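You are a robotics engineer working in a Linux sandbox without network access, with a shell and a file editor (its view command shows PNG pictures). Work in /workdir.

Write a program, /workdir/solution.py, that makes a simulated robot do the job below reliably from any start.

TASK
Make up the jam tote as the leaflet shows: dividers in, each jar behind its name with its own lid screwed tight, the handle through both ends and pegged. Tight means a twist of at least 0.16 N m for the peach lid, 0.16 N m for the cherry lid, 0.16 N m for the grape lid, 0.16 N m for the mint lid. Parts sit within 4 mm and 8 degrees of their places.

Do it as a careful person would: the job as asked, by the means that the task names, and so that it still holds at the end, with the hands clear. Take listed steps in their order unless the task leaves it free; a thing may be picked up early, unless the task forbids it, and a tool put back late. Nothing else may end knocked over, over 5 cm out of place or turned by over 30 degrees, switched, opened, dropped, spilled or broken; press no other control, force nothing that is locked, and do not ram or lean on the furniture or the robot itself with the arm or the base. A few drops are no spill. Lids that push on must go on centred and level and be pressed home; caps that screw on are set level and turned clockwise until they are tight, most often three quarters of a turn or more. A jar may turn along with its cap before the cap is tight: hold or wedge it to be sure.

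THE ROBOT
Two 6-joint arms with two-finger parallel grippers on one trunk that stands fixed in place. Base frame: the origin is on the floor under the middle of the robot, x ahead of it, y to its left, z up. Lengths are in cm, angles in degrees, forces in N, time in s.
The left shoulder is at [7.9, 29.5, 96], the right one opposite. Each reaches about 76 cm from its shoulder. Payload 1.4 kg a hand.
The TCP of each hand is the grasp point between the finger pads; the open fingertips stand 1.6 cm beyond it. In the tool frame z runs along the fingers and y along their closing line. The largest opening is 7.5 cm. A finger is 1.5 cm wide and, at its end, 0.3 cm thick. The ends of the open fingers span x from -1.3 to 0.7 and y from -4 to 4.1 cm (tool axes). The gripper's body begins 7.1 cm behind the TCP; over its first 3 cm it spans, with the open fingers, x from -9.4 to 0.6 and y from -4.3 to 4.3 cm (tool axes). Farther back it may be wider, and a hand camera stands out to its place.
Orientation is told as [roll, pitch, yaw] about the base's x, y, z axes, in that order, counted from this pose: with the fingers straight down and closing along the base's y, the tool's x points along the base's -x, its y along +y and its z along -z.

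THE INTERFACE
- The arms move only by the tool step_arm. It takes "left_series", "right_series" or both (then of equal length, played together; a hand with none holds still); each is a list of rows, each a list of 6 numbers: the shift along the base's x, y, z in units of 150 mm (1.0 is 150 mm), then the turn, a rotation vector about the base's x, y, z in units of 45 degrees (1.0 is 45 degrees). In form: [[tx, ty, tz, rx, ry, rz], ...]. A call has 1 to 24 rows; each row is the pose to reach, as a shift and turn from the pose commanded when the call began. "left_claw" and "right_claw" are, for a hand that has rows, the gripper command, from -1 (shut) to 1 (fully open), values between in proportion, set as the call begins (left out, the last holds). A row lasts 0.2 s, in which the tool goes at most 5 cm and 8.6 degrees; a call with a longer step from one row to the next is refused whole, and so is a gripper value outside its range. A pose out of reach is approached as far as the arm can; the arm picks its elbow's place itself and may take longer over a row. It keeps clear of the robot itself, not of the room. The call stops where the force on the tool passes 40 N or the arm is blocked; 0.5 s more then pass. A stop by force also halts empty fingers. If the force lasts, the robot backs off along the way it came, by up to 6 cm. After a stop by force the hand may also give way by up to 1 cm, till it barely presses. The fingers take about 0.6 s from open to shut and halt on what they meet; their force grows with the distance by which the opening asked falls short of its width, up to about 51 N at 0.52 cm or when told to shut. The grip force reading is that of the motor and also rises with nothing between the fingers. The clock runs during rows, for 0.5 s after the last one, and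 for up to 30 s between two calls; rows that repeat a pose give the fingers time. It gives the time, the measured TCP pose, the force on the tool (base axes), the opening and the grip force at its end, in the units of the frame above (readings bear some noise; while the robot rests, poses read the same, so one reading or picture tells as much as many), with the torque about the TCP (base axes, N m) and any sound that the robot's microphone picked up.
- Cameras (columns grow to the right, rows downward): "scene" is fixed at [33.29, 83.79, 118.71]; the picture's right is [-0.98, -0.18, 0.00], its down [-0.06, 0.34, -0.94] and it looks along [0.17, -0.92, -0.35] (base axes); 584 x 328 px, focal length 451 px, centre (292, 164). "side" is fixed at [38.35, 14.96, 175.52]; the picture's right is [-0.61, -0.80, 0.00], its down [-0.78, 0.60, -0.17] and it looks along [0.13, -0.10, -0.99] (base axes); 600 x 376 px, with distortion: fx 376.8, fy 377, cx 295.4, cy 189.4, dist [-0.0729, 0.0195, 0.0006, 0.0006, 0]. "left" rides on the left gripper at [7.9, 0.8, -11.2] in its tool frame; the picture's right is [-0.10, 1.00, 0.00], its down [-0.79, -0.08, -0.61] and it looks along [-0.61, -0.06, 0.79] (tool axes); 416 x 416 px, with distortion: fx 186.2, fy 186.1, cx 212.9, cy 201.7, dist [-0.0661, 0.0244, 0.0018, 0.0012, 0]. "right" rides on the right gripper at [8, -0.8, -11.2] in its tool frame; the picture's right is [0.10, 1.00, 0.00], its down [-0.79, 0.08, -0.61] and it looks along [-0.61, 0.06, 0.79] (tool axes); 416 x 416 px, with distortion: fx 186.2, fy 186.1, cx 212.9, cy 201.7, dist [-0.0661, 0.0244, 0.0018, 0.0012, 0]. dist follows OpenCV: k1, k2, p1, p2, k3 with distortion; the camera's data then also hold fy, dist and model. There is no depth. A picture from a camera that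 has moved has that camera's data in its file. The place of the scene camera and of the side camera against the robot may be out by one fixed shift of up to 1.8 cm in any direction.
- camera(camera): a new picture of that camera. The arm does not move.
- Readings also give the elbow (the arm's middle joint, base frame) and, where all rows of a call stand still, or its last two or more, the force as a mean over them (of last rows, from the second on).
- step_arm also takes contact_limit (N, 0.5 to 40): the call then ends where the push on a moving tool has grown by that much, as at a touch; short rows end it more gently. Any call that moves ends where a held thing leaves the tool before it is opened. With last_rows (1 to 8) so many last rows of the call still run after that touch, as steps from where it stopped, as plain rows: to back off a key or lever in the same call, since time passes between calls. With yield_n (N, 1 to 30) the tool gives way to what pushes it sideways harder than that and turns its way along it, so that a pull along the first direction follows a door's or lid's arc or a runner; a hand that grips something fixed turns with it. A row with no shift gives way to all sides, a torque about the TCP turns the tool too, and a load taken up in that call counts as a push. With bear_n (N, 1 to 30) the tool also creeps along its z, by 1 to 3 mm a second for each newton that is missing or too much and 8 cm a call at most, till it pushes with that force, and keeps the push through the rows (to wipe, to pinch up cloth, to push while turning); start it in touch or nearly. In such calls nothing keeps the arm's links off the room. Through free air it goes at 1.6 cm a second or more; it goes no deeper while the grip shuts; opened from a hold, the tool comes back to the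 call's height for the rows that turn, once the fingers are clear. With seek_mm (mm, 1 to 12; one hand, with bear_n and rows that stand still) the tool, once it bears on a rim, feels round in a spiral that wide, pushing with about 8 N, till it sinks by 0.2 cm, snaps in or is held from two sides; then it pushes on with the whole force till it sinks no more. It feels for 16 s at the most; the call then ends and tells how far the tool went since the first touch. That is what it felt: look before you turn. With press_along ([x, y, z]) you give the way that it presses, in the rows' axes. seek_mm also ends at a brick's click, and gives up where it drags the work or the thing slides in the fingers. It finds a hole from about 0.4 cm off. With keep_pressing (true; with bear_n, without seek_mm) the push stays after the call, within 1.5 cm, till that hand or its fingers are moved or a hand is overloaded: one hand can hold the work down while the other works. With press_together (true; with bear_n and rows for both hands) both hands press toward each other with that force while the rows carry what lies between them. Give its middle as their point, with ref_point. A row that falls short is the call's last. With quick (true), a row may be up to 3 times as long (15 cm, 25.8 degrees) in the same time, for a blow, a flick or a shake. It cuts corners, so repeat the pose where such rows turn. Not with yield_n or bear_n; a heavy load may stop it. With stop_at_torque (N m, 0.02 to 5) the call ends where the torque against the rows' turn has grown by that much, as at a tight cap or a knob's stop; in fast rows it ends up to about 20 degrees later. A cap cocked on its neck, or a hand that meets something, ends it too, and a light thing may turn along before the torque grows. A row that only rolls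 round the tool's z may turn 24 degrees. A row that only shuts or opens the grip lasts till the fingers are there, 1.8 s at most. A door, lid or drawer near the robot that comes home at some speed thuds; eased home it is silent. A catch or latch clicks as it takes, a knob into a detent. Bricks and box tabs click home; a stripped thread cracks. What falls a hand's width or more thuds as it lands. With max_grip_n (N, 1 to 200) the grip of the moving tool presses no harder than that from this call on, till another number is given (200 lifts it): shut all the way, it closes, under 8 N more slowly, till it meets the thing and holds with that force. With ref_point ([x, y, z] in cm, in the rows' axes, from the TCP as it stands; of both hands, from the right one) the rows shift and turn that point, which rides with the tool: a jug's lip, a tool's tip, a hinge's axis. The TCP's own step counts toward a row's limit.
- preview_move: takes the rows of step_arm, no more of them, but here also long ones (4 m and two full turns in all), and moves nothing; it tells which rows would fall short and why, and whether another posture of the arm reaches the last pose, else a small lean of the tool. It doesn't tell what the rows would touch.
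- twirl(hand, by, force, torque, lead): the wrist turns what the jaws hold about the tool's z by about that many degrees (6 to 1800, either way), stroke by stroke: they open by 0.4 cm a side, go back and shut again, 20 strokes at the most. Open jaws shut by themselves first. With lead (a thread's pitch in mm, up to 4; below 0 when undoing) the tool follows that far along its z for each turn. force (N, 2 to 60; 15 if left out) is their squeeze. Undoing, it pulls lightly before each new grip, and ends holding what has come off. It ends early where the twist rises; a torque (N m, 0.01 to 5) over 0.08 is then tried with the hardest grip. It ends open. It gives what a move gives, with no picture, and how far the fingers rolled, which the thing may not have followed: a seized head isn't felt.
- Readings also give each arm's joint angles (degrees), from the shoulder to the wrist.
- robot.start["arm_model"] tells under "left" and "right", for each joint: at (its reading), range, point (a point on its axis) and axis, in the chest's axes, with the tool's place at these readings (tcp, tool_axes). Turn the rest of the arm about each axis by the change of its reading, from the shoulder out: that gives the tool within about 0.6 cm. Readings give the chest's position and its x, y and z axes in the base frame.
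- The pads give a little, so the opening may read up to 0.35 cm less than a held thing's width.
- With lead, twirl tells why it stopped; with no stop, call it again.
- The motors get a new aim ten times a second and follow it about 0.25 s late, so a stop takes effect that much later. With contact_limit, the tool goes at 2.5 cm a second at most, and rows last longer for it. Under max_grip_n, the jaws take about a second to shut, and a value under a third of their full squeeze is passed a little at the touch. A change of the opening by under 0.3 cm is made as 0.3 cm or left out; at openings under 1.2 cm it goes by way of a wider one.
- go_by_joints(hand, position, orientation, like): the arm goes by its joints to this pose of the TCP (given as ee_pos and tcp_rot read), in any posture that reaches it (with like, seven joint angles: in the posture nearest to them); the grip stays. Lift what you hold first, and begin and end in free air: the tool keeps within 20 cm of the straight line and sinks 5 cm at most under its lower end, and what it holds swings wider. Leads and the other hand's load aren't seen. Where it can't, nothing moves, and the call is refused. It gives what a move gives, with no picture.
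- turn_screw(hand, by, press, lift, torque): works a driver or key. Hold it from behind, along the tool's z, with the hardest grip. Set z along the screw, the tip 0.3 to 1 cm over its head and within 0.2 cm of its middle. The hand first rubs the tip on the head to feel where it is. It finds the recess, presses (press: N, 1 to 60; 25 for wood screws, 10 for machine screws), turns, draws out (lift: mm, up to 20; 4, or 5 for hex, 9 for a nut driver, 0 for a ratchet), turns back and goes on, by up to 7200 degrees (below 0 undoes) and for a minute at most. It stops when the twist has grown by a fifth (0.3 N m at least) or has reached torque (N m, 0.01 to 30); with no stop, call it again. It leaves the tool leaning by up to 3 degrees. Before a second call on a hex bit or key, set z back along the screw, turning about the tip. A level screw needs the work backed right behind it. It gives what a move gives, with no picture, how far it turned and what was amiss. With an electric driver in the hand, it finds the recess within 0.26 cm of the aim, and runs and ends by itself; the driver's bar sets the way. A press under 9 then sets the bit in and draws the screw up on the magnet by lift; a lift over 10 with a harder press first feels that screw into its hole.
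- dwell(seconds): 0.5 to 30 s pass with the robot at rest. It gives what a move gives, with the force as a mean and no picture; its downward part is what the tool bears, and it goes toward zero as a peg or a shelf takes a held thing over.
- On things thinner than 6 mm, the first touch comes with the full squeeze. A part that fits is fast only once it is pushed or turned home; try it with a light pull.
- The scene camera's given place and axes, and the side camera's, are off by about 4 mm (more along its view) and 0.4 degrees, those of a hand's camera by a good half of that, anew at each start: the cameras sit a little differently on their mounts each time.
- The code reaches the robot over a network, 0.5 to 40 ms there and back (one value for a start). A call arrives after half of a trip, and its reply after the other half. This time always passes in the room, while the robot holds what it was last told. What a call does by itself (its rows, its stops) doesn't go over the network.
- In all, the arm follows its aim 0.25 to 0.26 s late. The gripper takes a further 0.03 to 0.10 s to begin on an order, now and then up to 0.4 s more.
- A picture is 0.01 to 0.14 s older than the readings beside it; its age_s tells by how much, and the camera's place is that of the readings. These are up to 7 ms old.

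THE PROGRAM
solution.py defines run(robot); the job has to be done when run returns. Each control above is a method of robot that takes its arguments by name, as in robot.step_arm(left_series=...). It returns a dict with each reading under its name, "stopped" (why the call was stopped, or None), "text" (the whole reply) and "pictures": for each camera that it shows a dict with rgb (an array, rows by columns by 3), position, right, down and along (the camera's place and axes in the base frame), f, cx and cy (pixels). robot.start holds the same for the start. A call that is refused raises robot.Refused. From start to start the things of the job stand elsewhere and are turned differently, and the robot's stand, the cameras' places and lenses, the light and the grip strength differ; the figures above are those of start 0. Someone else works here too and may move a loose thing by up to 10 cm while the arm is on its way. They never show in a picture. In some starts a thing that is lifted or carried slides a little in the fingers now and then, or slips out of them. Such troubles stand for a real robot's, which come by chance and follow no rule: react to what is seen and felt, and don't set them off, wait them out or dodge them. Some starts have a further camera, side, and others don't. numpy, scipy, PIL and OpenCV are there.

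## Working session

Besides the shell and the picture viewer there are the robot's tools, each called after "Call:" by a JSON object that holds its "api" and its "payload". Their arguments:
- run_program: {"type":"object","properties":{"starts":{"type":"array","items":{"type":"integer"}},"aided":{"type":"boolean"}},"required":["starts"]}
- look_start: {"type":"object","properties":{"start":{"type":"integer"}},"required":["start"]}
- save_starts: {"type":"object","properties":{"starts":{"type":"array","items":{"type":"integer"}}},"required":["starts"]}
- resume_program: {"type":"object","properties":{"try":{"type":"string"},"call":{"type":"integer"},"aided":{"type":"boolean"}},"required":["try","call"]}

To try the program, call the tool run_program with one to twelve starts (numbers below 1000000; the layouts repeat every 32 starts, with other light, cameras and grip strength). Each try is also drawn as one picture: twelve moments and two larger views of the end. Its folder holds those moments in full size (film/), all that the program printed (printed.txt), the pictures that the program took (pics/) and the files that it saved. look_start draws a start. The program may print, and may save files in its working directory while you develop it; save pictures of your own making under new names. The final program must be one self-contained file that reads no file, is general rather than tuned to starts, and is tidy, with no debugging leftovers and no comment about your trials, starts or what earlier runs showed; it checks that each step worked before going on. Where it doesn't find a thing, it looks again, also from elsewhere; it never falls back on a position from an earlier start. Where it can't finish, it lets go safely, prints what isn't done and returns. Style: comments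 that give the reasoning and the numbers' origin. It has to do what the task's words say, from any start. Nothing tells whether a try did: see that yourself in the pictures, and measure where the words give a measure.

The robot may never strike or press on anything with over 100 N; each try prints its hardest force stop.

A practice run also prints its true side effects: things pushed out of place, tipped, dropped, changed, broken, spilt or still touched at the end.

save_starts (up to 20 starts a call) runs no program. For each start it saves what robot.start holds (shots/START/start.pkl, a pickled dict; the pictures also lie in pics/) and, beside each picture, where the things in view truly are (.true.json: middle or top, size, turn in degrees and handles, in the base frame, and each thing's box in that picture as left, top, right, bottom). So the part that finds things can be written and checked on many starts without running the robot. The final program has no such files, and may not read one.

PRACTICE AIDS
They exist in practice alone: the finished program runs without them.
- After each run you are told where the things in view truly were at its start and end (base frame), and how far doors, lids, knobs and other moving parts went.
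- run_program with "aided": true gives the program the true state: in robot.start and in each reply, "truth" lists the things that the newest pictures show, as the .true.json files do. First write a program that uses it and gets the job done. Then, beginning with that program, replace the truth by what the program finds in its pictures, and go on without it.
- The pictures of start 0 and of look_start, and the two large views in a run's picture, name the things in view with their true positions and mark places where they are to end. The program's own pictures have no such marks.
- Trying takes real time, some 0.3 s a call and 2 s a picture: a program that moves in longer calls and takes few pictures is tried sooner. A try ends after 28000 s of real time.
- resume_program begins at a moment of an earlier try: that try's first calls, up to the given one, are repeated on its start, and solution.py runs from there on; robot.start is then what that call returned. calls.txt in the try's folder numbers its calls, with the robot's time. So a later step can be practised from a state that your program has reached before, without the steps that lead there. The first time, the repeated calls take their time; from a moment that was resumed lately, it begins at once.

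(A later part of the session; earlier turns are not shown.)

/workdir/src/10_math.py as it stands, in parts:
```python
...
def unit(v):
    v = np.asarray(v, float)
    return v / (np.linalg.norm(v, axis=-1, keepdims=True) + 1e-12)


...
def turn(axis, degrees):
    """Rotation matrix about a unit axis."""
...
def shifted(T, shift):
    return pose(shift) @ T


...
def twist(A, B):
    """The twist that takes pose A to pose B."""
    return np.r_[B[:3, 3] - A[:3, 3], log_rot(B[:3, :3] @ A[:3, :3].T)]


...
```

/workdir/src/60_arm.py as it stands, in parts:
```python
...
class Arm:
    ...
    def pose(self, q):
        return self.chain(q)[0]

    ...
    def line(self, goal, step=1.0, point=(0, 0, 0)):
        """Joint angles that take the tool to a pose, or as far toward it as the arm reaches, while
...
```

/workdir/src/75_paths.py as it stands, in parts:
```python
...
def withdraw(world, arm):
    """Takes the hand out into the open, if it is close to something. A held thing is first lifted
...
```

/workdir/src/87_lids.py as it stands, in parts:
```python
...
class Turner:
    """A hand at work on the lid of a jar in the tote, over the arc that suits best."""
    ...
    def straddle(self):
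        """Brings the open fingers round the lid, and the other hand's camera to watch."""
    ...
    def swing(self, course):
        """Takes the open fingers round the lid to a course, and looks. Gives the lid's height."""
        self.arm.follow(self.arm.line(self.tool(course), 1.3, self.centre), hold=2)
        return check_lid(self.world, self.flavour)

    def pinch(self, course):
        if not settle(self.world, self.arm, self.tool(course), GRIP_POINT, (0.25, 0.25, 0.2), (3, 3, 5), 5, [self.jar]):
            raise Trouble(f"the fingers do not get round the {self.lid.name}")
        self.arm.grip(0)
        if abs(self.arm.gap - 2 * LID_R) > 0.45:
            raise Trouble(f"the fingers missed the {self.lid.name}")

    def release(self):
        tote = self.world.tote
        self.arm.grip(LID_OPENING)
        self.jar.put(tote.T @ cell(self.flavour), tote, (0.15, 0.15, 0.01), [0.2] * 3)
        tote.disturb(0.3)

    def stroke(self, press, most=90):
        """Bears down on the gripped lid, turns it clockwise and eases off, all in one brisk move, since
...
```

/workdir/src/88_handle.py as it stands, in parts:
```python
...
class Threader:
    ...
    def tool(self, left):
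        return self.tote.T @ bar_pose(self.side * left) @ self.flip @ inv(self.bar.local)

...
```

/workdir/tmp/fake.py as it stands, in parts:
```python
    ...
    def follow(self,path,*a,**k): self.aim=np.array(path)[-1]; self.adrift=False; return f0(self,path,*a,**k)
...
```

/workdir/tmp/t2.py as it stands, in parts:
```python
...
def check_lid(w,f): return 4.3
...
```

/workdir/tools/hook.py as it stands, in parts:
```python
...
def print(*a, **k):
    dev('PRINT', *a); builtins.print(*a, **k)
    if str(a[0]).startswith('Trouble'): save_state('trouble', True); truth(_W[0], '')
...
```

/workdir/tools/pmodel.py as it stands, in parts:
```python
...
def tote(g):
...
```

```bash
cd /workdir; cat tools/hook.py tools/lids.py tools/build.py tools/variant.py tools/st.py tmp/fake.py; ls runs | tail -8; ls runs/034* | head -30
```

```text
# ---- dev hooks (never part of the final program)
import pickle, time, traceback, builtins
np.set_printoptions(suppress=True, linewidth=200, precision=2)
_log = open('dev.txt', 'w'); _N = [0, 0]; _W = [None]
def dev(*a): builtins.print('[%d]' % _N[0], *a, file=_log, flush=True)
def print(*a, **k):
    dev('PRINT', *a); builtins.print(*a, **k)
    if str(a[0]).startswith('Trouble'): save_state('trouble', True); truth(_W[0], '')
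_TW = np.array([1, 1, 1, 57.3, 57.3, 57.3])
class _Robot:
    def __init__(s, r): s.r = r; s.start = r.start; s.Refused = r.Refused; s.truth = None
    def __getattr__(s, n):
        def call(**k):
            o = getattr(s.r, n)(**k); _N[0] += 1
            if o.get('stopped'): dev('STOPPED', o['stopped'])
            extra = [l for l in o['text'].split('\n') if n != 'camera' and ('reach' in l or not l.startswith(('left', 'right', 'clock', 'chest', 'truth', 'stop')))]
            if extra: dev('TEXT', extra)
            if n == 'camera' and o.get('truth'): s.truth = o['truth']
            return o
        return call
def _draw(m, k, scale=2):
    pic = m.views[k][0].what; im = cv2.resize(pic.rgb.astype(np.uint8), None, fx=scale, fy=scale, interpolation=cv2.INTER_CUBIC)
    n = np.cumsum([0] + [len(e.owner) for e in m.edges])
    for p, h in zip(m.edges[k].pixels, m.hit[n[k]:n[k + 1]]):
        cv2.circle(im, tuple(np.round(((p + .5) * scale - .5) * 4).astype(int)), 2, (0, 255, 0) if h > .4 else (255, 0, 255), -1, cv2.LINE_AA, 2)
    return im[:300 * scale]
_look = World.look
def _look2(self, *arms, focus=(), **k):
    T0 = [a.T for a in arms]; F0 = [t.T for t in focus]; t0 = time.process_time()
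    ok = _look(self, *arms, focus=focus, **k); m = self.match; m.linearise()
    if not ok: dev('look FAILED'); return ok
    cv2.imwrite('look%04d.jpg' % _N[0], np.hstack([_draw(m, i) for i in range(len(arms))])[..., ::-1], [1, 88])
    dev('look', ok, '%.1fs' % (time.process_time() - t0), *['%s %.2f/%d %s' % (a.side[0], *m.support(view=i), twist(T, a.T)[:3]) for i, (a, T) in enumerate(zip(arms, T0))],
        *['| %s %.2f/%d %s' % (t.name, *t.support, twist(T, t.T) * _TW) for t, T in zip(focus, F0)])
    return ok
World.look = _look2
def _wrap(name, after=None):
    f = globals()[name]
    def g(*a, **k):
        n0 = _N[0]; t0 = time.process_time()
        try: r = f(*a, **k)
        except Trouble as e: dev(name, 'TROUBLE', e); raise
        dev(name, 'calls', _N[0] - n0, '%.1fs' % (time.process_time() - t0), after(r, *a, **k) if after else '')
        return r
    globals()[name] = g
def _ct(T): return 'at %s course %.0f tilt %.0f' % (T[:3, 3], heading(np.cross(T[:3, 1], EZ)), angle(T[:3, 2], -EZ))
_wrap('settle', lambda r, w, arm, goal, point, *a, **k: (r, twist(arm.T @ pose(point), goal @ pose(point)) * _TW))
_wrap('travel', lambda r, w, arm, T, **k: '%s %s q %s err %s' % (arm.side, _ct(T), arm.q.round(), twist(arm.T, T)[:3]))
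_wrap('pick', lambda r, w, arm, thing, *a, **k: '%s %s gap %.2f' % (arm.side, thing.name, arm.gap))
for _n in ('set_in', 'survey', 'recover', 'put_down'): _wrap(_n)
_wrap('press_home', lambda r, arm, T, *a, **k: (r, twist(T, arm.held.T) * _TW))
_init = World.__init__
def _init2(self, robot): _init(self, robot); _W[0] = self
World.__init__ = _init2
def save_state(tag, views=False):
    import copy
    w = _W[0]; r = w.robot; keep = (w.views, getattr(w, 'match', None)); w.views, w.match, w.robot = [], None, None
    for p, c, h in keep[0][-4:] * views: p = copy.copy(p); p.rgb = p.rgb.astype(np.uint8); w.views.append((p, c, h))
    for a in w.arms: a.robot = None; a.lens.rgb = None; a.reply = {'stopped': getattr(a, 'reply', {}).get('stopped'), 'text': ''}
    import copyreg, io
    shapes = {id(v): k for k, v in _shapes().items()}
    class P(pickle.Pickler):
        def persistent_id(s, o):
            if isinstance(o, Shape): return shapes[id(o)]
            if isinstance(o, type) and o.__name__ in _CLS and o is globals()[o.__name__]: return 'cls:' + o.__name__
    with open('state_%04d_%s.pkl' % (_N[0], tag), 'wb') as f: P(f).dump(w)
    w.views, w.match = keep; w.robot = r
    for a in w.arms: a.robot = r
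    dev('STATE', tag)
_CLS = ('World', 'Arm', 'Thing', 'Filter', 'Kinematics', 'Picture')
def _shapes(): return dict(TOTE=TOTE, BAR=BAR, PALM=PALM, F1=FINGERS[1], F2=FINGERS[-1], DIVIDER=DIVIDER, PEG=PEG, GLASS=GLASS, **{'J' + k: v for k, v in JARS.items()}, **{'L' + k: v for k, v in LIDS.items()})
def load_state(data, robot):
    import io
    class U(pickle.Unpickler):
        def persistent_load(s, k): return globals()[k[4:]] if k.startswith('cls:') else _shapes()[k]
    w = U(io.BytesIO(data)).load(); w.robot = robot; _W[0] = w
    for a in w.arms: a.robot = robot; a.__dict__.setdefault('shut', False); a.pinch = a.pinch[0] if isinstance(getattr(a, 'pinch', 0), tuple) else getattr(a, 'pinch', 0)
    for p, _, _ in w.views: p.rgb = p.rgb.astype(np.float32)
    for t in w.things:
        for k, v in dict(last=None, astray=False, handled=False, rest=None, weight=0.3, tightened=0.0).items(): t.__dict__.setdefault(k, v)
    return w
_run = run
def truth(w, key):
    dev('TRUTH', *['%s %s yaw %s tilt %s;' % (t['name'], t.get('centre'), t.get('yaw'), t.get('tilt')) for t in w.robot.truth or [] if key in t['name'] or t['name'] == 'wooden tote'])
def run(robot):
    try:
        if 'STATE' in globals():
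            import base64, zlib
            _N[0] = STATE[0]; r = _Robot(robot); w = load_state(zlib.decompress(base64.b64decode(STATE[1])), r); work(w); finish(w)
        else: _run(_Robot(robot))
    except Exception: dev(traceback.format_exc()); builtins.print(traceback.format_exc()[-400:])
    try: save_state('end')
    except Exception: dev(traceback.format_exc())
def rel(world, f):
    t = {t['name']: t for t in world.robot.truth or []}
    j, l = t.get(f + ' jam jar'), t.get(f + ' lid')
    if j and l: return 'REL %s %s %s %s %s %s' % (wrap(l['yaw'] - j['yaw']), j['yaw'], j['centre'], l['centre'][2], l['tilt'], [(x['centre'], x['yaw']) for n, x in t.items() if 'tote' in n and 'leaf' not in n])
_log2 = open('moves.txt', 'w'); _follow = Arm.follow
def _follow2(self, path, push=None, joints=None, **k):
    q0 = self.q.copy(); T0 = self.T; r = _follow(self, path, push=push, joints=joints, **k); goal = np.array(path)[-1]
    builtins.print('[%d]' % _N[0], self.side[0], 'q', self.q.round(1), 'asked', goal - q0, 'first', np.array(path)[0] - q0, 'miss', self.q - goal, 'j', ''.join(map(str, joints * 1)) if joints is not None else '-', 'xyz miss', twist(self.pose(goal), self.T)[:3], 'F', self.force, file=_log2, flush=True)
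    return r
Arm.follow = _follow2
import sys,re,glob
for f in sorted(glob.glob('/workdir/runs/%s_start*/dev.txt'%sys.argv[1])):
    cur=None; out={}
    for l in open(f):
        m=re.match(r'\[(\d+)\] turner (\w+) (\w+) (\d+) (\S+) (\S+)',l)
        if m: cur=out.setdefault(m[2],dict(h=m[3][0]+m[4]+' arc%d'%(float(m[5])-float(m[6])),r=[],n0=int(m[1]),stop=0,c=0))
        m=re.match(r'\[(\d+)\] stroke total (\d+) \+ (\d+) z (\S+) .*REL (\S+) (\S+)',l)
        if m: cur['r'].append((int(m[2]),int(m[3]),float(m[5]),float(m[6]))); cur['n1']=int(m[1])
        if 'STOPPED' in l and cur: cur['stop']+=1
        if 'centred' in l: cur['c']+=1
    for k,v in out.items():
        r=v['r']
        if not r: continue
        tot=[r[0][0]]
        for a,b in zip(r,r[1:]): tot.append(tot[-1]-((b[2]-a[2]+180)%360-180))
        run=[t for t,x in zip(tot,r) if x[1]==0]
        print(f.split('/')[-2][-3:],k[:2],v['h'],'n',len(r),'st',v['stop'],'c',v['c'],'run',[(x[0],round(t)) for t,x in zip(tot,r) if x[1]==0][-3:],'hard',[(x[1],round(t-run[-1])) for t,x in zip(tot,r) if x[1]])
# build.py [state.pkl] [extra files...]: concatenates src/*.py (+ dev extras) into solution.py
import sys,glob,base64,zlib,os
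text=''.join(open(f).read() for f in sorted(glob.glob('/workdir/src/*.py')))
for f in sys.argv[1:]:
    if f.endswith('.pkl'):
        n=int(os.path.basename(f).split('_')[1]); print('resume',f.split('/')[-2],'call',n)
        text+='\nSTATE = %r\n'%((n,base64.b64encode(zlib.compress(open(f,'rb').read()))),)
    else: text+='\n\n'+open(f).read()
compile(text,'solution.py','exec'); open('/workdir/solution.py','w').write(text)
# variant.py "start:regex" ... -> tmp/x_var.py, which limits to_do() to matching steps for those starts (0..31)
import sys,pickle
V={}
for a in sys.argv[1:]:
    ss,r=a.split(':',1)
    for s in ss.split(','):
        st=pickle.load(open(f'/workdir/shots/{s}/start.pkl','rb')); V[tuple(list(st['left_ee_pos'])+list(st['right_ee_pos']))]=r
open('/workdir/tmp/x_var.py','w').write('''import re
_V=%r
_to_do=to_do
def to_do(world):
    st=world.robot.start; k=np.r_[st['left_ee_pos'],st['right_ee_pos']]
    r=_V[min(_V,key=lambda v: norm(k-v))]
    return [s for s in _to_do(world) if re.search(r,s[0])]
'''%V)
exec(open('/workdir/tools/dev.py').read())
import types
os.chdir('/workdir/tmp'); sys.path.insert(0,'/workdir')
h=open('/workdir/tools/hook.py').read(); exec(h[h.index('_CLS = '):h.index('_run = run')].replace('_W[0] = w','pass')); os.chdir('/workdir')
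def state(path):
    return load_state(open(glob.glob(path)[0],'rb').read(),None)
def load_pic(png):
    d=json.load(open(png[:-3]+'json')); d['rgb']=cv2.imread(png)[...,::-1]; return Picture(d)
def relook(w,png,**k):
    arm=getattr(w,png.split('_')[-1][:-4]); p=load_pic(png)
    arm.q=arm.kin.solve(p.told@inv(arm.mount))[0]; arm.errors.fade('local',0); arm.errors.P+=np.diag((0.1*arm.errors.sigma)**2); arm.picture=lambda:p
    return w.look(arm,**k)
# Offline dry run: an ideal robot (goes where told, pictures always fit) to catch coding errors.
exec(open('/workdir/tools/st.py').read())
def dev(*a): print(*a)
def rel(*a): return ''
def save_state(*a): pass
_TW = np.array([1, 1, 1, 57.3, 57.3, 57.3])
CALLS=[0]
def fake(w):
    def send(self, commands, **o):
        CALLS[0]+=1; c=np.array(commands[-1]); self.command=self.kin.pose(c); self.reply={'stopped':None,'text':''}
        if self.side+'_claw' in o:
            g=(o[self.side+'_claw']+1)*WIDEST/2; self.gap=g if g>0 else GAP(self)
        elif getattr(self,'aim',None) is not None: self.q=self.aim
        else: self.q=self.q+c-self.lastc
        self.aim=None; self.lastc=c
        return True
    f0=Arm.follow
    def follow(self,path,*a,**k): self.aim=np.array(path)[-1]; self.adrift=False; return f0(self,path,*a,**k)
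    Arm.send=send; Arm.follow=follow
    def look(self,*arms,focus=()):
        CALLS[0]+=len(arms)
        for t in self.known: t.support=(0.7,100); t.astray=False
        return True
    World.look=look
    w.robot=types.SimpleNamespace(Refused=KeyError)
    for a in w.arms: a.aim=None; a.lastc=a.q
WIDTH=[1.0]
def GAP(arm): return WIDTH[0]
_pick=pick
def pick(world,arm,thing,grip,opening,width): WIDTH[0]=width-0.08; return _pick(world,arm,thing,grip,opening,width)
034_start107
034_start108
034_start109
034_start110
034_start111
035_start111
036_start111
037_start111
runs/034_start100:
calls.txt
dev.txt
film
film.png
look0007.jpg
look0008.jpg
look0010.jpg
look0012.jpg
look0016.jpg
look0018.jpg
look0025.jpg
look0030.jpg
look0043.jpg
look0046.jpg
look0048.jpg
look0055.jpg
look0059.jpg
look0069.jpg
look0072.jpg
look0074.jpg
look0084.jpg
look0088.jpg
look0094.jpg
look0100.jpg
look0103.jpg
look0105.jpg
look0117.jpg
look0122.jpg
look0133.jpg
```

```bash
cd /workdir; python3 tools/lids.py 034; sed -n '/turner mint/,/set_in/p' runs/034_start100/dev.txt | grep -v "look True" | cut -c1-220 | head -70
```

```text
100 pe r45 arc27 n 15 st 0 c 4 run [(306, 258), (334, 261), (362, 262)] hard [(22, 5), (45, 11)]
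100 mi l55 arc22 n 20 st 5 c 1 run [(295, 258), (318, 257), (340, 261)] hard [(7, 0), (13, -1), (23, 1), (30, 0), (39, 1)]
100 gr l55 arc67 n 8 st 0 c 0 run [(271, 260), (337, 281), (405, 280)] hard [(22, 0), (44, 7)]
100 ch r40 arc40 n 11 st 0 c 4 run [(280, 263), (320, 268), (361, 267)] hard [(22, 2), (44, 10)]
101 pe r45 arc25 n 16 st 0 c 4 run [(303, 270), (329, 270), (354, 271)] hard [(22, 7), (44, 8)]
101 mi l55 arc22 n 21 st 5 c 4 run [(316, 258), (339, 261), (361, 262)] hard [(9, 1), (16, 0), (24, 1), (32, 4), (40, 5)]
101 gr l55 arc70 n 7 st 0 c 0 run [(210, 205), (280, 257), (349, 264)] hard [(22, 7), (44, 7)]
101 ch r40 arc40 n 11 st 0 c 1 run [(281, 262), (321, 264), (361, 263)] hard [(22, 8), (44, 12)]
102 pe r45 arc27 n 15 st 0 c 4 run [(306, 265), (334, 266), (362, 266)] hard [(22, 7), (45, 8)]
102 mi l55 arc20 n 23 st 6 c 1 run [(303, 255), (323, 257), (343, 258)] hard [(7, 0), (15, 1), (21, 0), (28, 1), (35, 2), (42, 2)]
102 gr l55 arc70 n 7 st 0 c 0 run [(212, 208), (281, 262), (351, 273)] hard [(22, 2), (45, 1)]
102 ch r40 arc40 n 11 st 0 c 1 run [(282, 264), (322, 265), (362, 266)] hard [(22, 7), (44, 7)]
103 pe r50 arc27 n 15 st 0 c 4 run [(306, 266), (334, 267), (362, 267)] hard [(22, 7), (45, 11)]
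103 mi l55 arc22 n 20 st 5 c 1 run [(295, 259), (318, 260), (340, 265)] hard [(9, 0), (17, -1), (25, 0), (33, 0), (43, 0)]
103 gr l60 arc70 n 7 st 0 c 0 run [(211, 207), (280, 260), (350, 265)] hard [(22, 10), (44, 12)]
103 ch r40 arc37 n 12 st 0 c 2 run [(302, 268), (339, 271), (377, 273)] hard [(23, 8), (44, 8)]
104 pe r50 arc25 n 16 st 0 c 2 run [(304, 266), (328, 266), (353, 266)] hard [(23, 8), (45, 11)]
105 pe r50 arc25 n 16 st 0 c 4 run [(306, 263), (331, 264), (356, 265)] hard [(23, 7), (45, 14)]
105 mi l55 arc20 n 22 st 5 c 0 run [(305, 254), (325, 257), (345, 259)] hard [(7, 0), (14, 1), (22, 3), (30, 3), (37, 4)]
105 gr l50 arc55 n 9 st 1 c 0 run [(276, 259), (330, 271), (385, 275)] hard [(20, 0), (43, 1)]
105 ch r40 arc35 n 12 st 0 c 1 run [(281, 263), (316, 266), (351, 269)] hard [(22, 12), (45, 12)]
106 pe r45 arc22 n 17 st 0 c 4 run [(294, 263), (317, 266), (340, 266)] hard [(22, 9), (45, 12)]
106 mi r45 arc22 n 18 st 0 c 4 run [(316, 261), (338, 261), (360, 261)] hard [(23, 7), (45, 8)]
106 gr r25 arc60 n 12 st 0 c 2 run [(243, 257), (303, 257), (361, 257)] hard [(22, 3), (44, 7)]
106 ch r40 arc45 n 10 st 0 c 0 run [(272, 259), (316, 265), (361, 265)] hard [(23, 12), (44, 11)]
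107 pe r45 arc27 n 15 st 0 c 4 run [(303, 263), (330, 263), (358, 265)] hard [(21, 9), (43, 14)]
107 mi l55 arc20 n 23 st 6 c 0 run [(301, 254), (321, 258), (341, 261)] hard [(8, 1), (14, 1), (20, 1), (27, 1), (35, 1), (41, 3)]
107 gr l50 arc70 n 7 st 0 c 0 run [(211, 204), (280, 261), (350, 272)] hard [(22, 3), (45, 8)]
107 ch r40 arc37 n 12 st 0 c 1 run [(301, 258), (339, 262), (377, 263)] hard [(22, 3), (44, 10)]
109 pe l45 arc12 n 30 st 0 c 4 run [(322, 251), (334, 258), (346, 265)] hard [(20, 1), (41, 6)]
109 mi l45 arc27 n 16 st 1 c 1 run [(304, 261), (331, 261), (358, 261)] hard [(22, 5), (32, 5), (54, 6)]
109 gr l45 arc50 n 9 st 0 c 0 run [(250, 245), (301, 261), (351, 262)] hard [(22, 3), (43, 2)]
109 ch l30 arc50 n 9 st 0 c 0 run [(250, 245), (300, 257), (350, 260)] hard [(21, 4), (43, 4)]
110 pe r55 arc25 n 16 st 0 c 1 run [(301, 266), (327, 266), (352, 266)] hard [(22, 6), (44, 7)]
110 mi l45 arc25 n 19 st 5 c 0 run [(301, 255), (326, 258), (351, 258)] hard [(11, 1), (19, 1), (28, 3), (36, 5), (43, 6)]
110 gr l50 arc70 n 7 st 0 c 0 run [(211, 195), (280, 253), (350, 265)] hard [(22, 3), (44, 9)]
110 ch r40 arc40 n 11 st 0 c 0 run [(282, 254), (323, 261), (363, 263)] hard [(22, 7), (45, 10)]
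[411] turner mint left 55 -47.5 -70.0
[413] settle calls 2 0.0s (True, array([ 0.11,  0.  ,  0.08, -0.2 , -0.1 ,  0.12]))
[419] stroke total 23 + 0 z 4.61 [0.16 0.11] (0.5384682350672185, 58) REL 60.0 -71.0 [56.0, -11.8, 78.0] 80.6 0 [([55.8, -4.1, 81.1], -90.0)]
[423] settle calls 4 0.0s (True, array([ 0.23,  0.03,  0.07, -0.19, -0.17,  0.48]))
[429] stroke total 45 + 0 z 4.61 [ 0.22 -0.13] (0.4082386876935512, 56) REL 45.0 -77.0 [56.0, -12.2, 78.0] 80.6 0 [([55.8, -4.1, 81.1], -90.0)]
[435] settle calls 6 0.1s (True, array([-0.15, -0.17,  0.11, -0.71,  0.43,  0.13]))
[441] stroke total 67 + 0 z 4.59 [ 0.08 -0.17] (0.5034971058531806, 58) REL 26.0 -79.0 [56.0, -12.1, 78.0] 80.6 0 [([55.9, -4.1, 81.1], -90.0)]
[447] settle calls 6 0.1s (True, array([-0.21, -0.18,  0.1 , -0.52,  0.21, -1.37]))
[453] stroke total 91 + 0 z 4.56 [ 0.18 -0.03] (0.3908190374948998, 62) REL 3.0 -80.0 [56.1, -12.1, 78.0] 80.5 0 [([55.9, -4.1, 81.1], -90.0)]
[455] settle calls 2 0.0s (True, array([ 0.04, -0.14, -0.  , -0.08,  0.23, -0.8 ]))
[461] stroke total 114 + 0 z 4.53 [ 0.31 -0.16] (0.4326959915741261, 70) REL -19.0 -80.0 [56.2, -12.2, 78.0] 80.5 0 [([55.9, -4.1, 81.1], -90.0)]
[463] settle calls 2 0.0s (True, array([-0.14, -0.2 ,  0.07, -0.67,  0.02, -0.24]))
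[469] stroke total 137 + 0 z 4.50 [ 0.07 -0.01] (0.46740756901620323, 84) REL -40.0 -80.0 [56.1, -12.1, 78.0] 80.5 0 [([55.9, -4.2, 81.1], -89.0)]
[469] settle calls 0 0.0s (True, array([ 0.14, -0.02,  0.03, -0.06, -0.09,  0.08]))
[475] stroke total 160 + 0 z 4.48 [-0.01 -0.09] (0.4841508965077177, 81) REL -62.0 -81.0 [56.0, -12.2, 78.0] 80.5 0 [([55.9, -4.2, 81.1], -89.0)]
[479] settle calls 4 0.1s (True, array([-0.14, -0.08,  0.07, -0.34,  0.17,  0.18]))
[485] stroke total 181 + 0 z 4.45 [ 0.08 -0.01] (0.5256835991868984, 82) REL -83.0 -83.0 [56.2, -12.1, 78.0] 80.4 0 [([55.9, -4.2, 81.1], -89.0)]
[485] settle calls 0 0.0s (True, array([-0.07, -0.08,  0.12, -0.11, -0.23, -0.31]))
[491] stroke total 204 + 0 z 4.43 [-0.11  0.21] (0.3951382898123511, 84) REL -104.0 -83.0 [55.9, -11.9, 78.0] 80.4 0 [([56.0, -4.2, 81.1], -89.0)]
[493] settle calls 2 0.0s (True, array([-0.21, -0.08,  0.02,  0.29,  0.32, -0.5 ]))
[499] stroke total 227 + 0 z 4.40 [0.12 0.13] (0.45094213497375374, 92) REL -127.0 -82.0 [56.2, -11.9, 78.0] 80.4 0 [([56.0, -4.2, 81.1], -89.0)]
[499] settle calls 0 0.0s (True, array([-0.17, -0.03,  0.09, -0.03, -0.32, -0.35]))
[505] stroke total 250 + 0 z 4.37 [0.13 0.1 ] (0.38405589147410457, 83) REL -149.0 -83.0 [56.2, -11.9, 78.0] 80.4 0 [([56.0, -4.2, 81.1], -89.0)]
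[505] settle calls 0 0.0s (True, array([ 0.1 , -0.02,  0.05, -0.14, -0.25, -0.01]))
[511] stroke total 273 + 0 z 4.36 [-0.07  0.15] (0.4313930271990521, 89) REL -168.0 -86.0 [56.0, -11.9, 78.0] 80.3 0 [([56.0, -4.2, 81.1], -89.0)]
[515] settle calls 4 0.1s (True, array([ 0.04,  0.04,  0.04,  0.21, -0.05,  0.82]))
[521] stroke total 295 + 0 z 4.35 [0.25 0.25] (0.3747015545026547, 82) REL -175.0 -100.0 [56.2, -11.8, 78.0] 80.3 0 [([56.0, -4.2, 81.1], -89.0)]
[521] settle calls 0 0.0s (True, array([ 0.06,  0.03,  0.06, -0.01, -0.03,  0.27]))
[527] stroke total 318 + 0 z 4.34 [-0.   0.1] (0.5131620962503705, 88) REL -174.0 -123.0 [56.1, -12.0, 78.0] 80.3 0 [([56.0, -4.2, 81.1], -89.0)]
[527] settle calls 0 0.0s (True, array([-0.1 ,  0.03,  0.07, -0.12, -0.06, -0.13]))
[533] stroke total 340 + 0 z 4.34 [0.2  0.27] (0.4495317022526971, 75) REL -178.0 -140.0 [56.2, -11.8, 78.0] 80.3 0 [([56.0, -4.2, 81.1], -89.0)]
[533] settle calls 0 0.0s (True, array([-0.07,  0.01,  0.16,  0.05,  0.12, -0.13]))
[535] STOPPED stopped in row 8 (left hand): the arm was blocked; the commanded pose is now the measured one
[540] stroke total 340 + 7 z 4.34 [0.22 0.21] (0.39802224036267075, 83) REL -178.0 -146.0 [56.3, -11.9, 78.0] 80.3 0 [([56.0, -4.2, 81.1], -89.0)]
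[540] settle calls 0 0.0s (True, array([ 0.11,  0.01,  0.08, -0.29, -0.16, -0.17]))
[542] STOPPED stopped in row 8 (left hand): the arm was blocked; the commanded pose is now the measured one
[547] stroke total 340 + 13 z 4.34 [0.29 0.1 ] (0.4095884013739059, 86) REL -177.0 -152.0 [56.3, -12.0, 78.0] 80.3 0 [([56.0, -4.2, 81.1], -89.0)]
[549] settle calls 2 0.0s (True, array([-0.18, -0.05, -0.06, -0.35,  0.34, -0.32]))
[551] STOPPED stopped in row 8 (left hand): the arm was blocked; the commanded pose is now the measured one
[556] stroke total 340 + 23 z 4.33 [0.23 0.14] (0.40123700524549716, 84) REL -179.0 -157.0 [56.3, -12.0, 78.0] 80.3 0 [([56.0, -4.2, 81.1], -89.0)]
[556] settle calls 0 0.0s (True, array([ 0.13, -0.02,  0.12, -0.11, -0.24, -0.07]))
[558] STOPPED stopped in row 8 (left hand): the arm was blocked; the commanded pose is now the measured one
[563] stroke total 340 + 30 z 4.33 [0.19 0.08] (0.4335457197803356, 79) REL -178.0 -162.0 [56.3, -12.1, 78.0] 80.3 0 [([56.0, -4.2, 81.1], -89.0)]
[563] settle calls 0 0.0s (True, array([ 0.14, -0.03,  0.13,  0.03, -0.12,  0.23]))
[565] STOPPED stopped in row 8 (left hand): the arm was blocked; the commanded pose is now the measured one
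[570] stroke total 340 + 39 z 4.33 [0.23 0.13] (0.46322446809529527, 96) REL -179.0 -166.0 [56.3, -12.0, 78.0] 80.3 0 [([56.0, -4.3, 81.1], -89.0)]
[575] settle calls 2 0.0s (True, array([ 0.17,  0.06,  0.  ,  0.32, -0.17,  0.71]))
[579] centred [-0.16 -0.18] REL -180.0 -166.0 [56.0, -12.3, 78.0] 80.3 0 [([56.0, -4.3, 81.1], -89.0)]
[580] STATE screw-the-mint-lid-tight
[581] travel calls 1 0.0s left at [-23.96  36.06  26.2 ] course -12 tilt 15 q [  4. -97.  90.  82.   3.  17.] err [-0.06  0.02  0.06]
[585] travel calls 4 0.1s right at [-15.18  -0.89   6.61] course -15 tilt 46 q [ 46. -60. 100.  23.  38.  50.] err [ 0.   -0.08 -0.04]
[589] travel calls 1 0.0s right at [-26.19 -27.9   26.2 ] course 8 tilt 15 q [  -5. -102.   93.   83.   -5.  -15.] err [-0.02 -0.16 -0.05]
[591] travel calls 2 0.1s left at [-13.76 -14.59   3.61] course -30 tilt 55 q [-60. -35.  70.   0. -25. -17.] err [-0.07  0.22 -0.36]
[598] settle calls 4 0.0s (True, array([0.  , 0.02, 0.03, 0.17, 0.25, 0.06]))
[601] pick calls 15 0.8s left grape lid gap 4.43
[602] travel calls 1 0.1s left at [-0.62 -2.31  9.98] course -39 tilt 55 q [-37. -44.  72.   4.   1.   2.] err [-0.17 -0.03 -0.26]
[605] travel calls 2 0.0s right at [ -6.48 -14.76   9.91] course -2 tilt 48 q [ 11. -70. 112.  -1.  -3.  19.] err [-0.08  0.12  0.06]
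[614] settle calls 6 0.1s (True, array([-0.07,  0.11,  0.05, -0.23,  0.17, -0.03]))
[615] dipped [-0.1   0.04 -0.01  0.77  0.11 -0.15] 0.6000000000000005
[615] set_in calls 10 2.5s 
```

```bash
cd /workdir; grep -E "^\[(522|528|529|535|536|542|551|558)\]" runs/034_start100/moves.txt | cut -c1-330; grep -nE "^ *(529|530|535|536|537|538)[ :]" runs/034_start100/calls.txt | cut -c1-600; head -3 runs/034_start100/calls.txt | cut -c1-400; sed -n '/turner peach/,/STATE/p' runs/034_start100/dev.txt | grep -E "stroke|centred|turner" | tail -9 | cut -c1-200
```

```text
[529] l q [-34.7 -28.   48.6  17.   26.9  22.7] asked [  4.72   4.8  -10.97  11.54  22.03  17.43] first [0. 0. 0. 0. 0. 0.] miss [ 0.01 -0.1   0.68 -0.84 -0.62 -0.12] j - xyz miss [ 0.12  0.13 -0.17] F [0.4 1.1 1.6]
[535] l q [-37.8 -31.8  58.2   6.8  12.4   9.9] asked [  4.67   4.67 -10.92  11.58  21.79  17.08] first [0. 0. 0. 0. 0. 0.] miss [ -3.02  -3.8    9.82 -10.51 -14.7  -12.45] j - xyz miss [-0.26  0.04 -0.43] F [0.7 0.2 3.5]
[542] l q [-37.9 -31.2  56.    9.7  12.3   9.5] asked [  4.81   4.77 -10.68  10.89  21.83  17.21] first [0. 0. 0. 0. 0. 0.] miss [ -2.98  -3.23   7.78  -7.81 -14.74 -12.87] j - xyz miss [-0.21  0.03 -0.42] F [0.4 0.3 3.2]
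[551] l q [-37.2 -31.3  56.5   9.5  15.1  12.2] asked [ 4.65  4.37 -9.81 10.69 21.58 17.19] first [0. 0. 0. 0. 0. 0.] miss [ -2.4   -3.28   8.16  -7.9  -11.88 -10.23] j - xyz miss [-0.35  0.17 -0.5 ] F [ 1.6 -0.5  3.5]
[558] l q [-37.6 -31.4  57.    8.2  13.5  10.6] asked [  4.77   4.75 -10.87  11.28  21.7   17.24] first [0. 0. 0. 0. 0. 0.] miss [ -2.8   -3.58   9.1   -9.43 -13.58 -11.86] j - xyz miss [-0.31  0.04 -0.45] F [ 0.5 -0.6  3.7]
529:529 875.2 s step_arm
530:530 876.5 s step_arm
535:535 884.2 s step_arm
536:536 885.7 s step_arm
537:537 886.5 s go_by_joints
538:538 888.0 s step_arm
1 0.8 s go_by_joints
2 4.7 s step_arm
3 4.7 s camera
[305] stroke total 306 + 0 z 4.29 [-0.17 -0.23] (0.6848167642108605, 91) REL -103.0 111.0 [55.6, 3.6, 78.0] 80.3 0 [([55.8, -4.0, 81.1], -90.0)]
[311] stroke total 334 + 0 z 4.27 [-0.19 -0.15] (0.6522569582473714, 92) REL -106.0 87.0 [55.6, 3.6, 78.0] 80.3 0 [([55.8, -4.0, 81.1], -90.0)]
[317] stroke total 362 + 0 z 4.27 [-0.16 -0.18] (0.679042430685721, 90) REL -107.0 59.0 [55.6, 3.6, 78.0] 80.3 0 [([55.8, -4.0, 81.1], -90.0)]
[323] stroke total 362 + 22 z 4.27 [-0.23 -0.25] (0.6437041167825623, 95) REL -112.0 42.0 [55.6, 3.6, 78.0] 80.3 0 [([55.8, -4.0, 81.1], -90.0)]
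[329] stroke total 362 + 45 z 4.28 [-0.24 -0.25] (0.6641421289150667, 90) REL -118.0 26.0 [55.6, 3.6, 78.0] 80.3 0 [([55.8, -4.0, 81.1], -90.0)]
[336] centred [-0.12 -0.26] REL -118.0 26.0 [55.7, 3.6, 78.0] 80.3 0 [([55.8, -4.0, 81.1], -90.0)]
[343] centred [-0.07 -0.24] REL -118.0 26.0 [55.7, 3.6, 78.0] 80.3 0 [([55.8, -4.0, 81.1], -90.0)]
[350] centred [-0.05 -0.27] REL -119.0 27.0 [55.8, 3.6, 78.0] 80.3 0 [([55.8, -4.0, 81.1], -90.0)]
[357] centred [-0.06 -0.23] REL -119.0 27.0 [55.7, 3.6, 78.0] 80.3 0 [([55.8, -4.0, 81.1], -90.0)]
```

```bash
cd /workdir
cat > tmp/x_lid.py <<'E'
def _stroke(self, press, most=90, wedge=0):
    arm, before = self.arm, self.arm.T
    R = self.world.tote.T[:3, :3]
    end = max(self.end, self.start - most)
    corner = R @ unit(np.sign(R.T @ turn(EZ, (self.start + end) / 2)[:, 0]) * (1, 1, 0))
    q = arm.line(shifted(self.tool(end, 0), 0.35 * corner * (wedge > 0)), 1.7, self.centre)
    force = np.outer(np.r_[0.55, np.ones(len(q)), 0.5, 0], wedge * corner - press * EZ)
    q = np.vstack([arm.q, q, q[[-1, -1]]])
    arm.follow(q, push=np.c_[force, np.cross(arm.pose(q)[:, :3, :3] @ self.centre, force) / 100], quick=True)
    return -twist(before, arm.T)[5] / DEG
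Turner.stroke = _stroke
def screw_lid(world, flavour):
    t = Turner(world, flavour); t.straddle(); lid = t.lid; check_lid(world, flavour)
    dev('X0', flavour, t.arm.side, t.tilt, t.start, t.end, rel(world, flavour))
    def one(press, push, most=90):
        t.pinch(t.start); made = t.stroke(press, most, push); st = bool(t.arm.reply['stopped']); t.release(); t.swing(t.start)
        dev('X', press, push, round(made), int(st), rel(world, flavour))
        return max(made, 3)
    total = 0
    while total < 225: total += one(8 if total < 45 else 12, 0, max(12, 240 - total))
    total = 0
    while total < 75: total += one(4, 0, 28)
    for press, push in ((9, 0), (9, 0), (14, 0), (14, 0), (14, 6), (14, 6), (14, 6), (17, 8), (17, 8)): one(press, push, 24)
    lid.tight = True
    withdraw(world, t.arm)
E
python3 - <<'E'
import json,glob
for s in range(16):
    t=json.load(open(glob.glob(f'/workdir/shots/{s}/pics/*scene.true.json')[0]))
    t=t if isinstance(t,list) else t.get('things',t)
    print(s,[x['centre'] for x in t if x['name']=='wooden tote'],end='; ')
print([x for x in t if 'lid' in x['name']][0])
E
```

```text
0 [[56.0, 6.0, 81.1]]; 1 [[56.0, -4.0, 81.1]]; 2 [[56.0, -4.0, 81.1]]; 3 [[56.0, 6.0, 81.1]]; 4 [[56.0, -4.0, 81.1]]; 5 []; 6 [[56.0, -4.0, 81.1]]; 7 [[56.0, -4.0, 81.1]]; 8 []; 9 []; 10 [[56.0, -9.0, 81.1]]; 11 [[56.0, -4.0, 81.1]]; 12 []; 13 [[56.0, 6.0, 81.1]]; 14 []; 15 [[56.0, -9.0, 81.1]]; {'name': 'peach lid', 'centre': [53.0, -26.0, 75.4], 'size': [4.6, 4.6, 1.2], 'yaw': -90.0, 'tilt': 0, 'foot_top_z': [74.8, 76.0], 'box': [353, 211, 372, 223]}
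```

```bash
cd /workdir; for d in runs/0[1-3]*; do [ -f $d/dev.txt ] && echo "$(basename $d) picks $(grep -c '\] pick calls' $d/dev.txt) $(grep -E 'left the tool|slipped' $d/dev.txt | head -2 | cut -c1-130 | tr '\n' ' ')"; done | awk '{split($1,a,"_"); n[a[1]]+=$3; c[a[1]]++; if (NF>3) print} END {for (k in n) printf "%s:%d/%d ", k, n[k], c[k]}'; echo; grep -h "PRINT" runs/034*/dev.txt | sed 's/^\[[0-9]*\] //' | sort | uniq -c | sort -rn | head -30
```

```text
032_start14 picks 1 [22] STOPPED stopped in row 7 (right hand): the held thing left the tool; the commanded pose is now the measured one [22] travel TROUBLE the move with the handle went wrong: stopped in row 7 (right hand): the held thing left the tool; the commande 
033_start9 picks 3 [84] STOPPED stopped in row 11 (left hand): the held thing left the tool; the commanded pose is now the measured one [84] travel TROUBLE the move with the peach jar went wrong: stopped in row 11 (left hand): the held thing left the tool; the comma 
020:0/1 030:7/1 021:1/1 012:6/1 031:7/4 022:1/1 013:1/1 032:23/12 023:1/1 014:2/1 033:30/4 015:6/1 034:126/12 016:0/1 017:0/1 018:0/1 019:0/1 029:7/1 
      7 PRINT Trouble (put the grape jar behind its name): the fingers do not get round the grape jar
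      6 PRINT Trouble (peg the handle's left end): the fingers do not get round the peg
      6 PRINT The tote is made up.
      5 PRINT Trouble (set the mint lid on): no free way for the left arm
      5 PRINT Trouble (put the mint jar behind its name): the fingers do not get round the mint jar
      5 PRINT Trouble (put the left divider in): the right arm was stopped: None
      5 PRINT Trouble (peg the handle's right end): the fingers do not get round the peg
      5 PRINT Trouble (peg the handle's left end): cannot find the peg
      4 PRINT Trouble (put the peach jar behind its name): the move with the peach jar went wrong: stopped in row 5 (right hand): the arm was blocked; the commanded pose is now the measured one
      3 PRINT Trouble (set the mint lid on): no place for the left camera
      3 PRINT Trouble (put the peach jar behind its name): the move with the peach jar went wrong: stopped in row 4 (right hand): the arm was blocked; the commanded pose is now the measured one
      2 PRINT Trouble (screw the mint lid tight): cannot find the peg
      2 PRINT Not done: peg the handle's left end; peg the handle's right end
      1 PRINT Trouble (screw the peach lid tight): the peach lid does not turn
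      1 PRINT Trouble (screw the grape lid tight): the grape lid does not show on its jar
      1 PRINT Trouble (screw the grape lid tight): the fingers met something by the grape lid
      1 PRINT Trouble (put the right divider in): the fingers met something by the divider
      1 PRINT Trouble (put the right divider in): the divider does not go in
      1 PRINT Trouble (put the peach jar behind its name): the fingers do not get round the peach jar
      1 PRINT Trouble (put the left divider in): the fingers missed the divider
      1 PRINT Trouble (put the left divider in): the divider does not go in
      1 PRINT Trouble (put the grape jar behind its name): the grape jar does not show in its place
      1 PRINT Trouble (put the cherry jar behind its name): the cherry jar was moved
      1 PRINT Trouble (peg the handle's right end): the peg was moved
      1 PRINT Trouble (peg the handle's right end): the peg had to be moved first
      1 PRINT Trouble (peg the handle's left end): the peg had to be moved first
      1 PRINT Trouble (peg the handle's left end): the peg does not show in its place
      1 PRINT Trouble (clearing the right hand): the right arm was stopped: None
      1 PRINT Not done: set the mint lid on; screw the mint lid tight; set the grape lid on; screw the grape lid tight; set the cherry lid on; screw the cherry lid tight; put the handle through both ends; peg the handle's left end; peg the handle's right end
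      1 PRINT Not done: put the left divider in; put the right divider in; put the peach jar behind its name; put the mint jar behind its name; put the grape jar behind its name; put the cherry jar behind its name; set the peach lid on; screw the peach lid tight; set the mint lid on; screw the mint lid tight; set the grape lid on; screw the grape lid tight; set the cherry lid on; screw the cherry lid tight; put the handle through both ends; peg the handle's left end; peg the handle's right end
```

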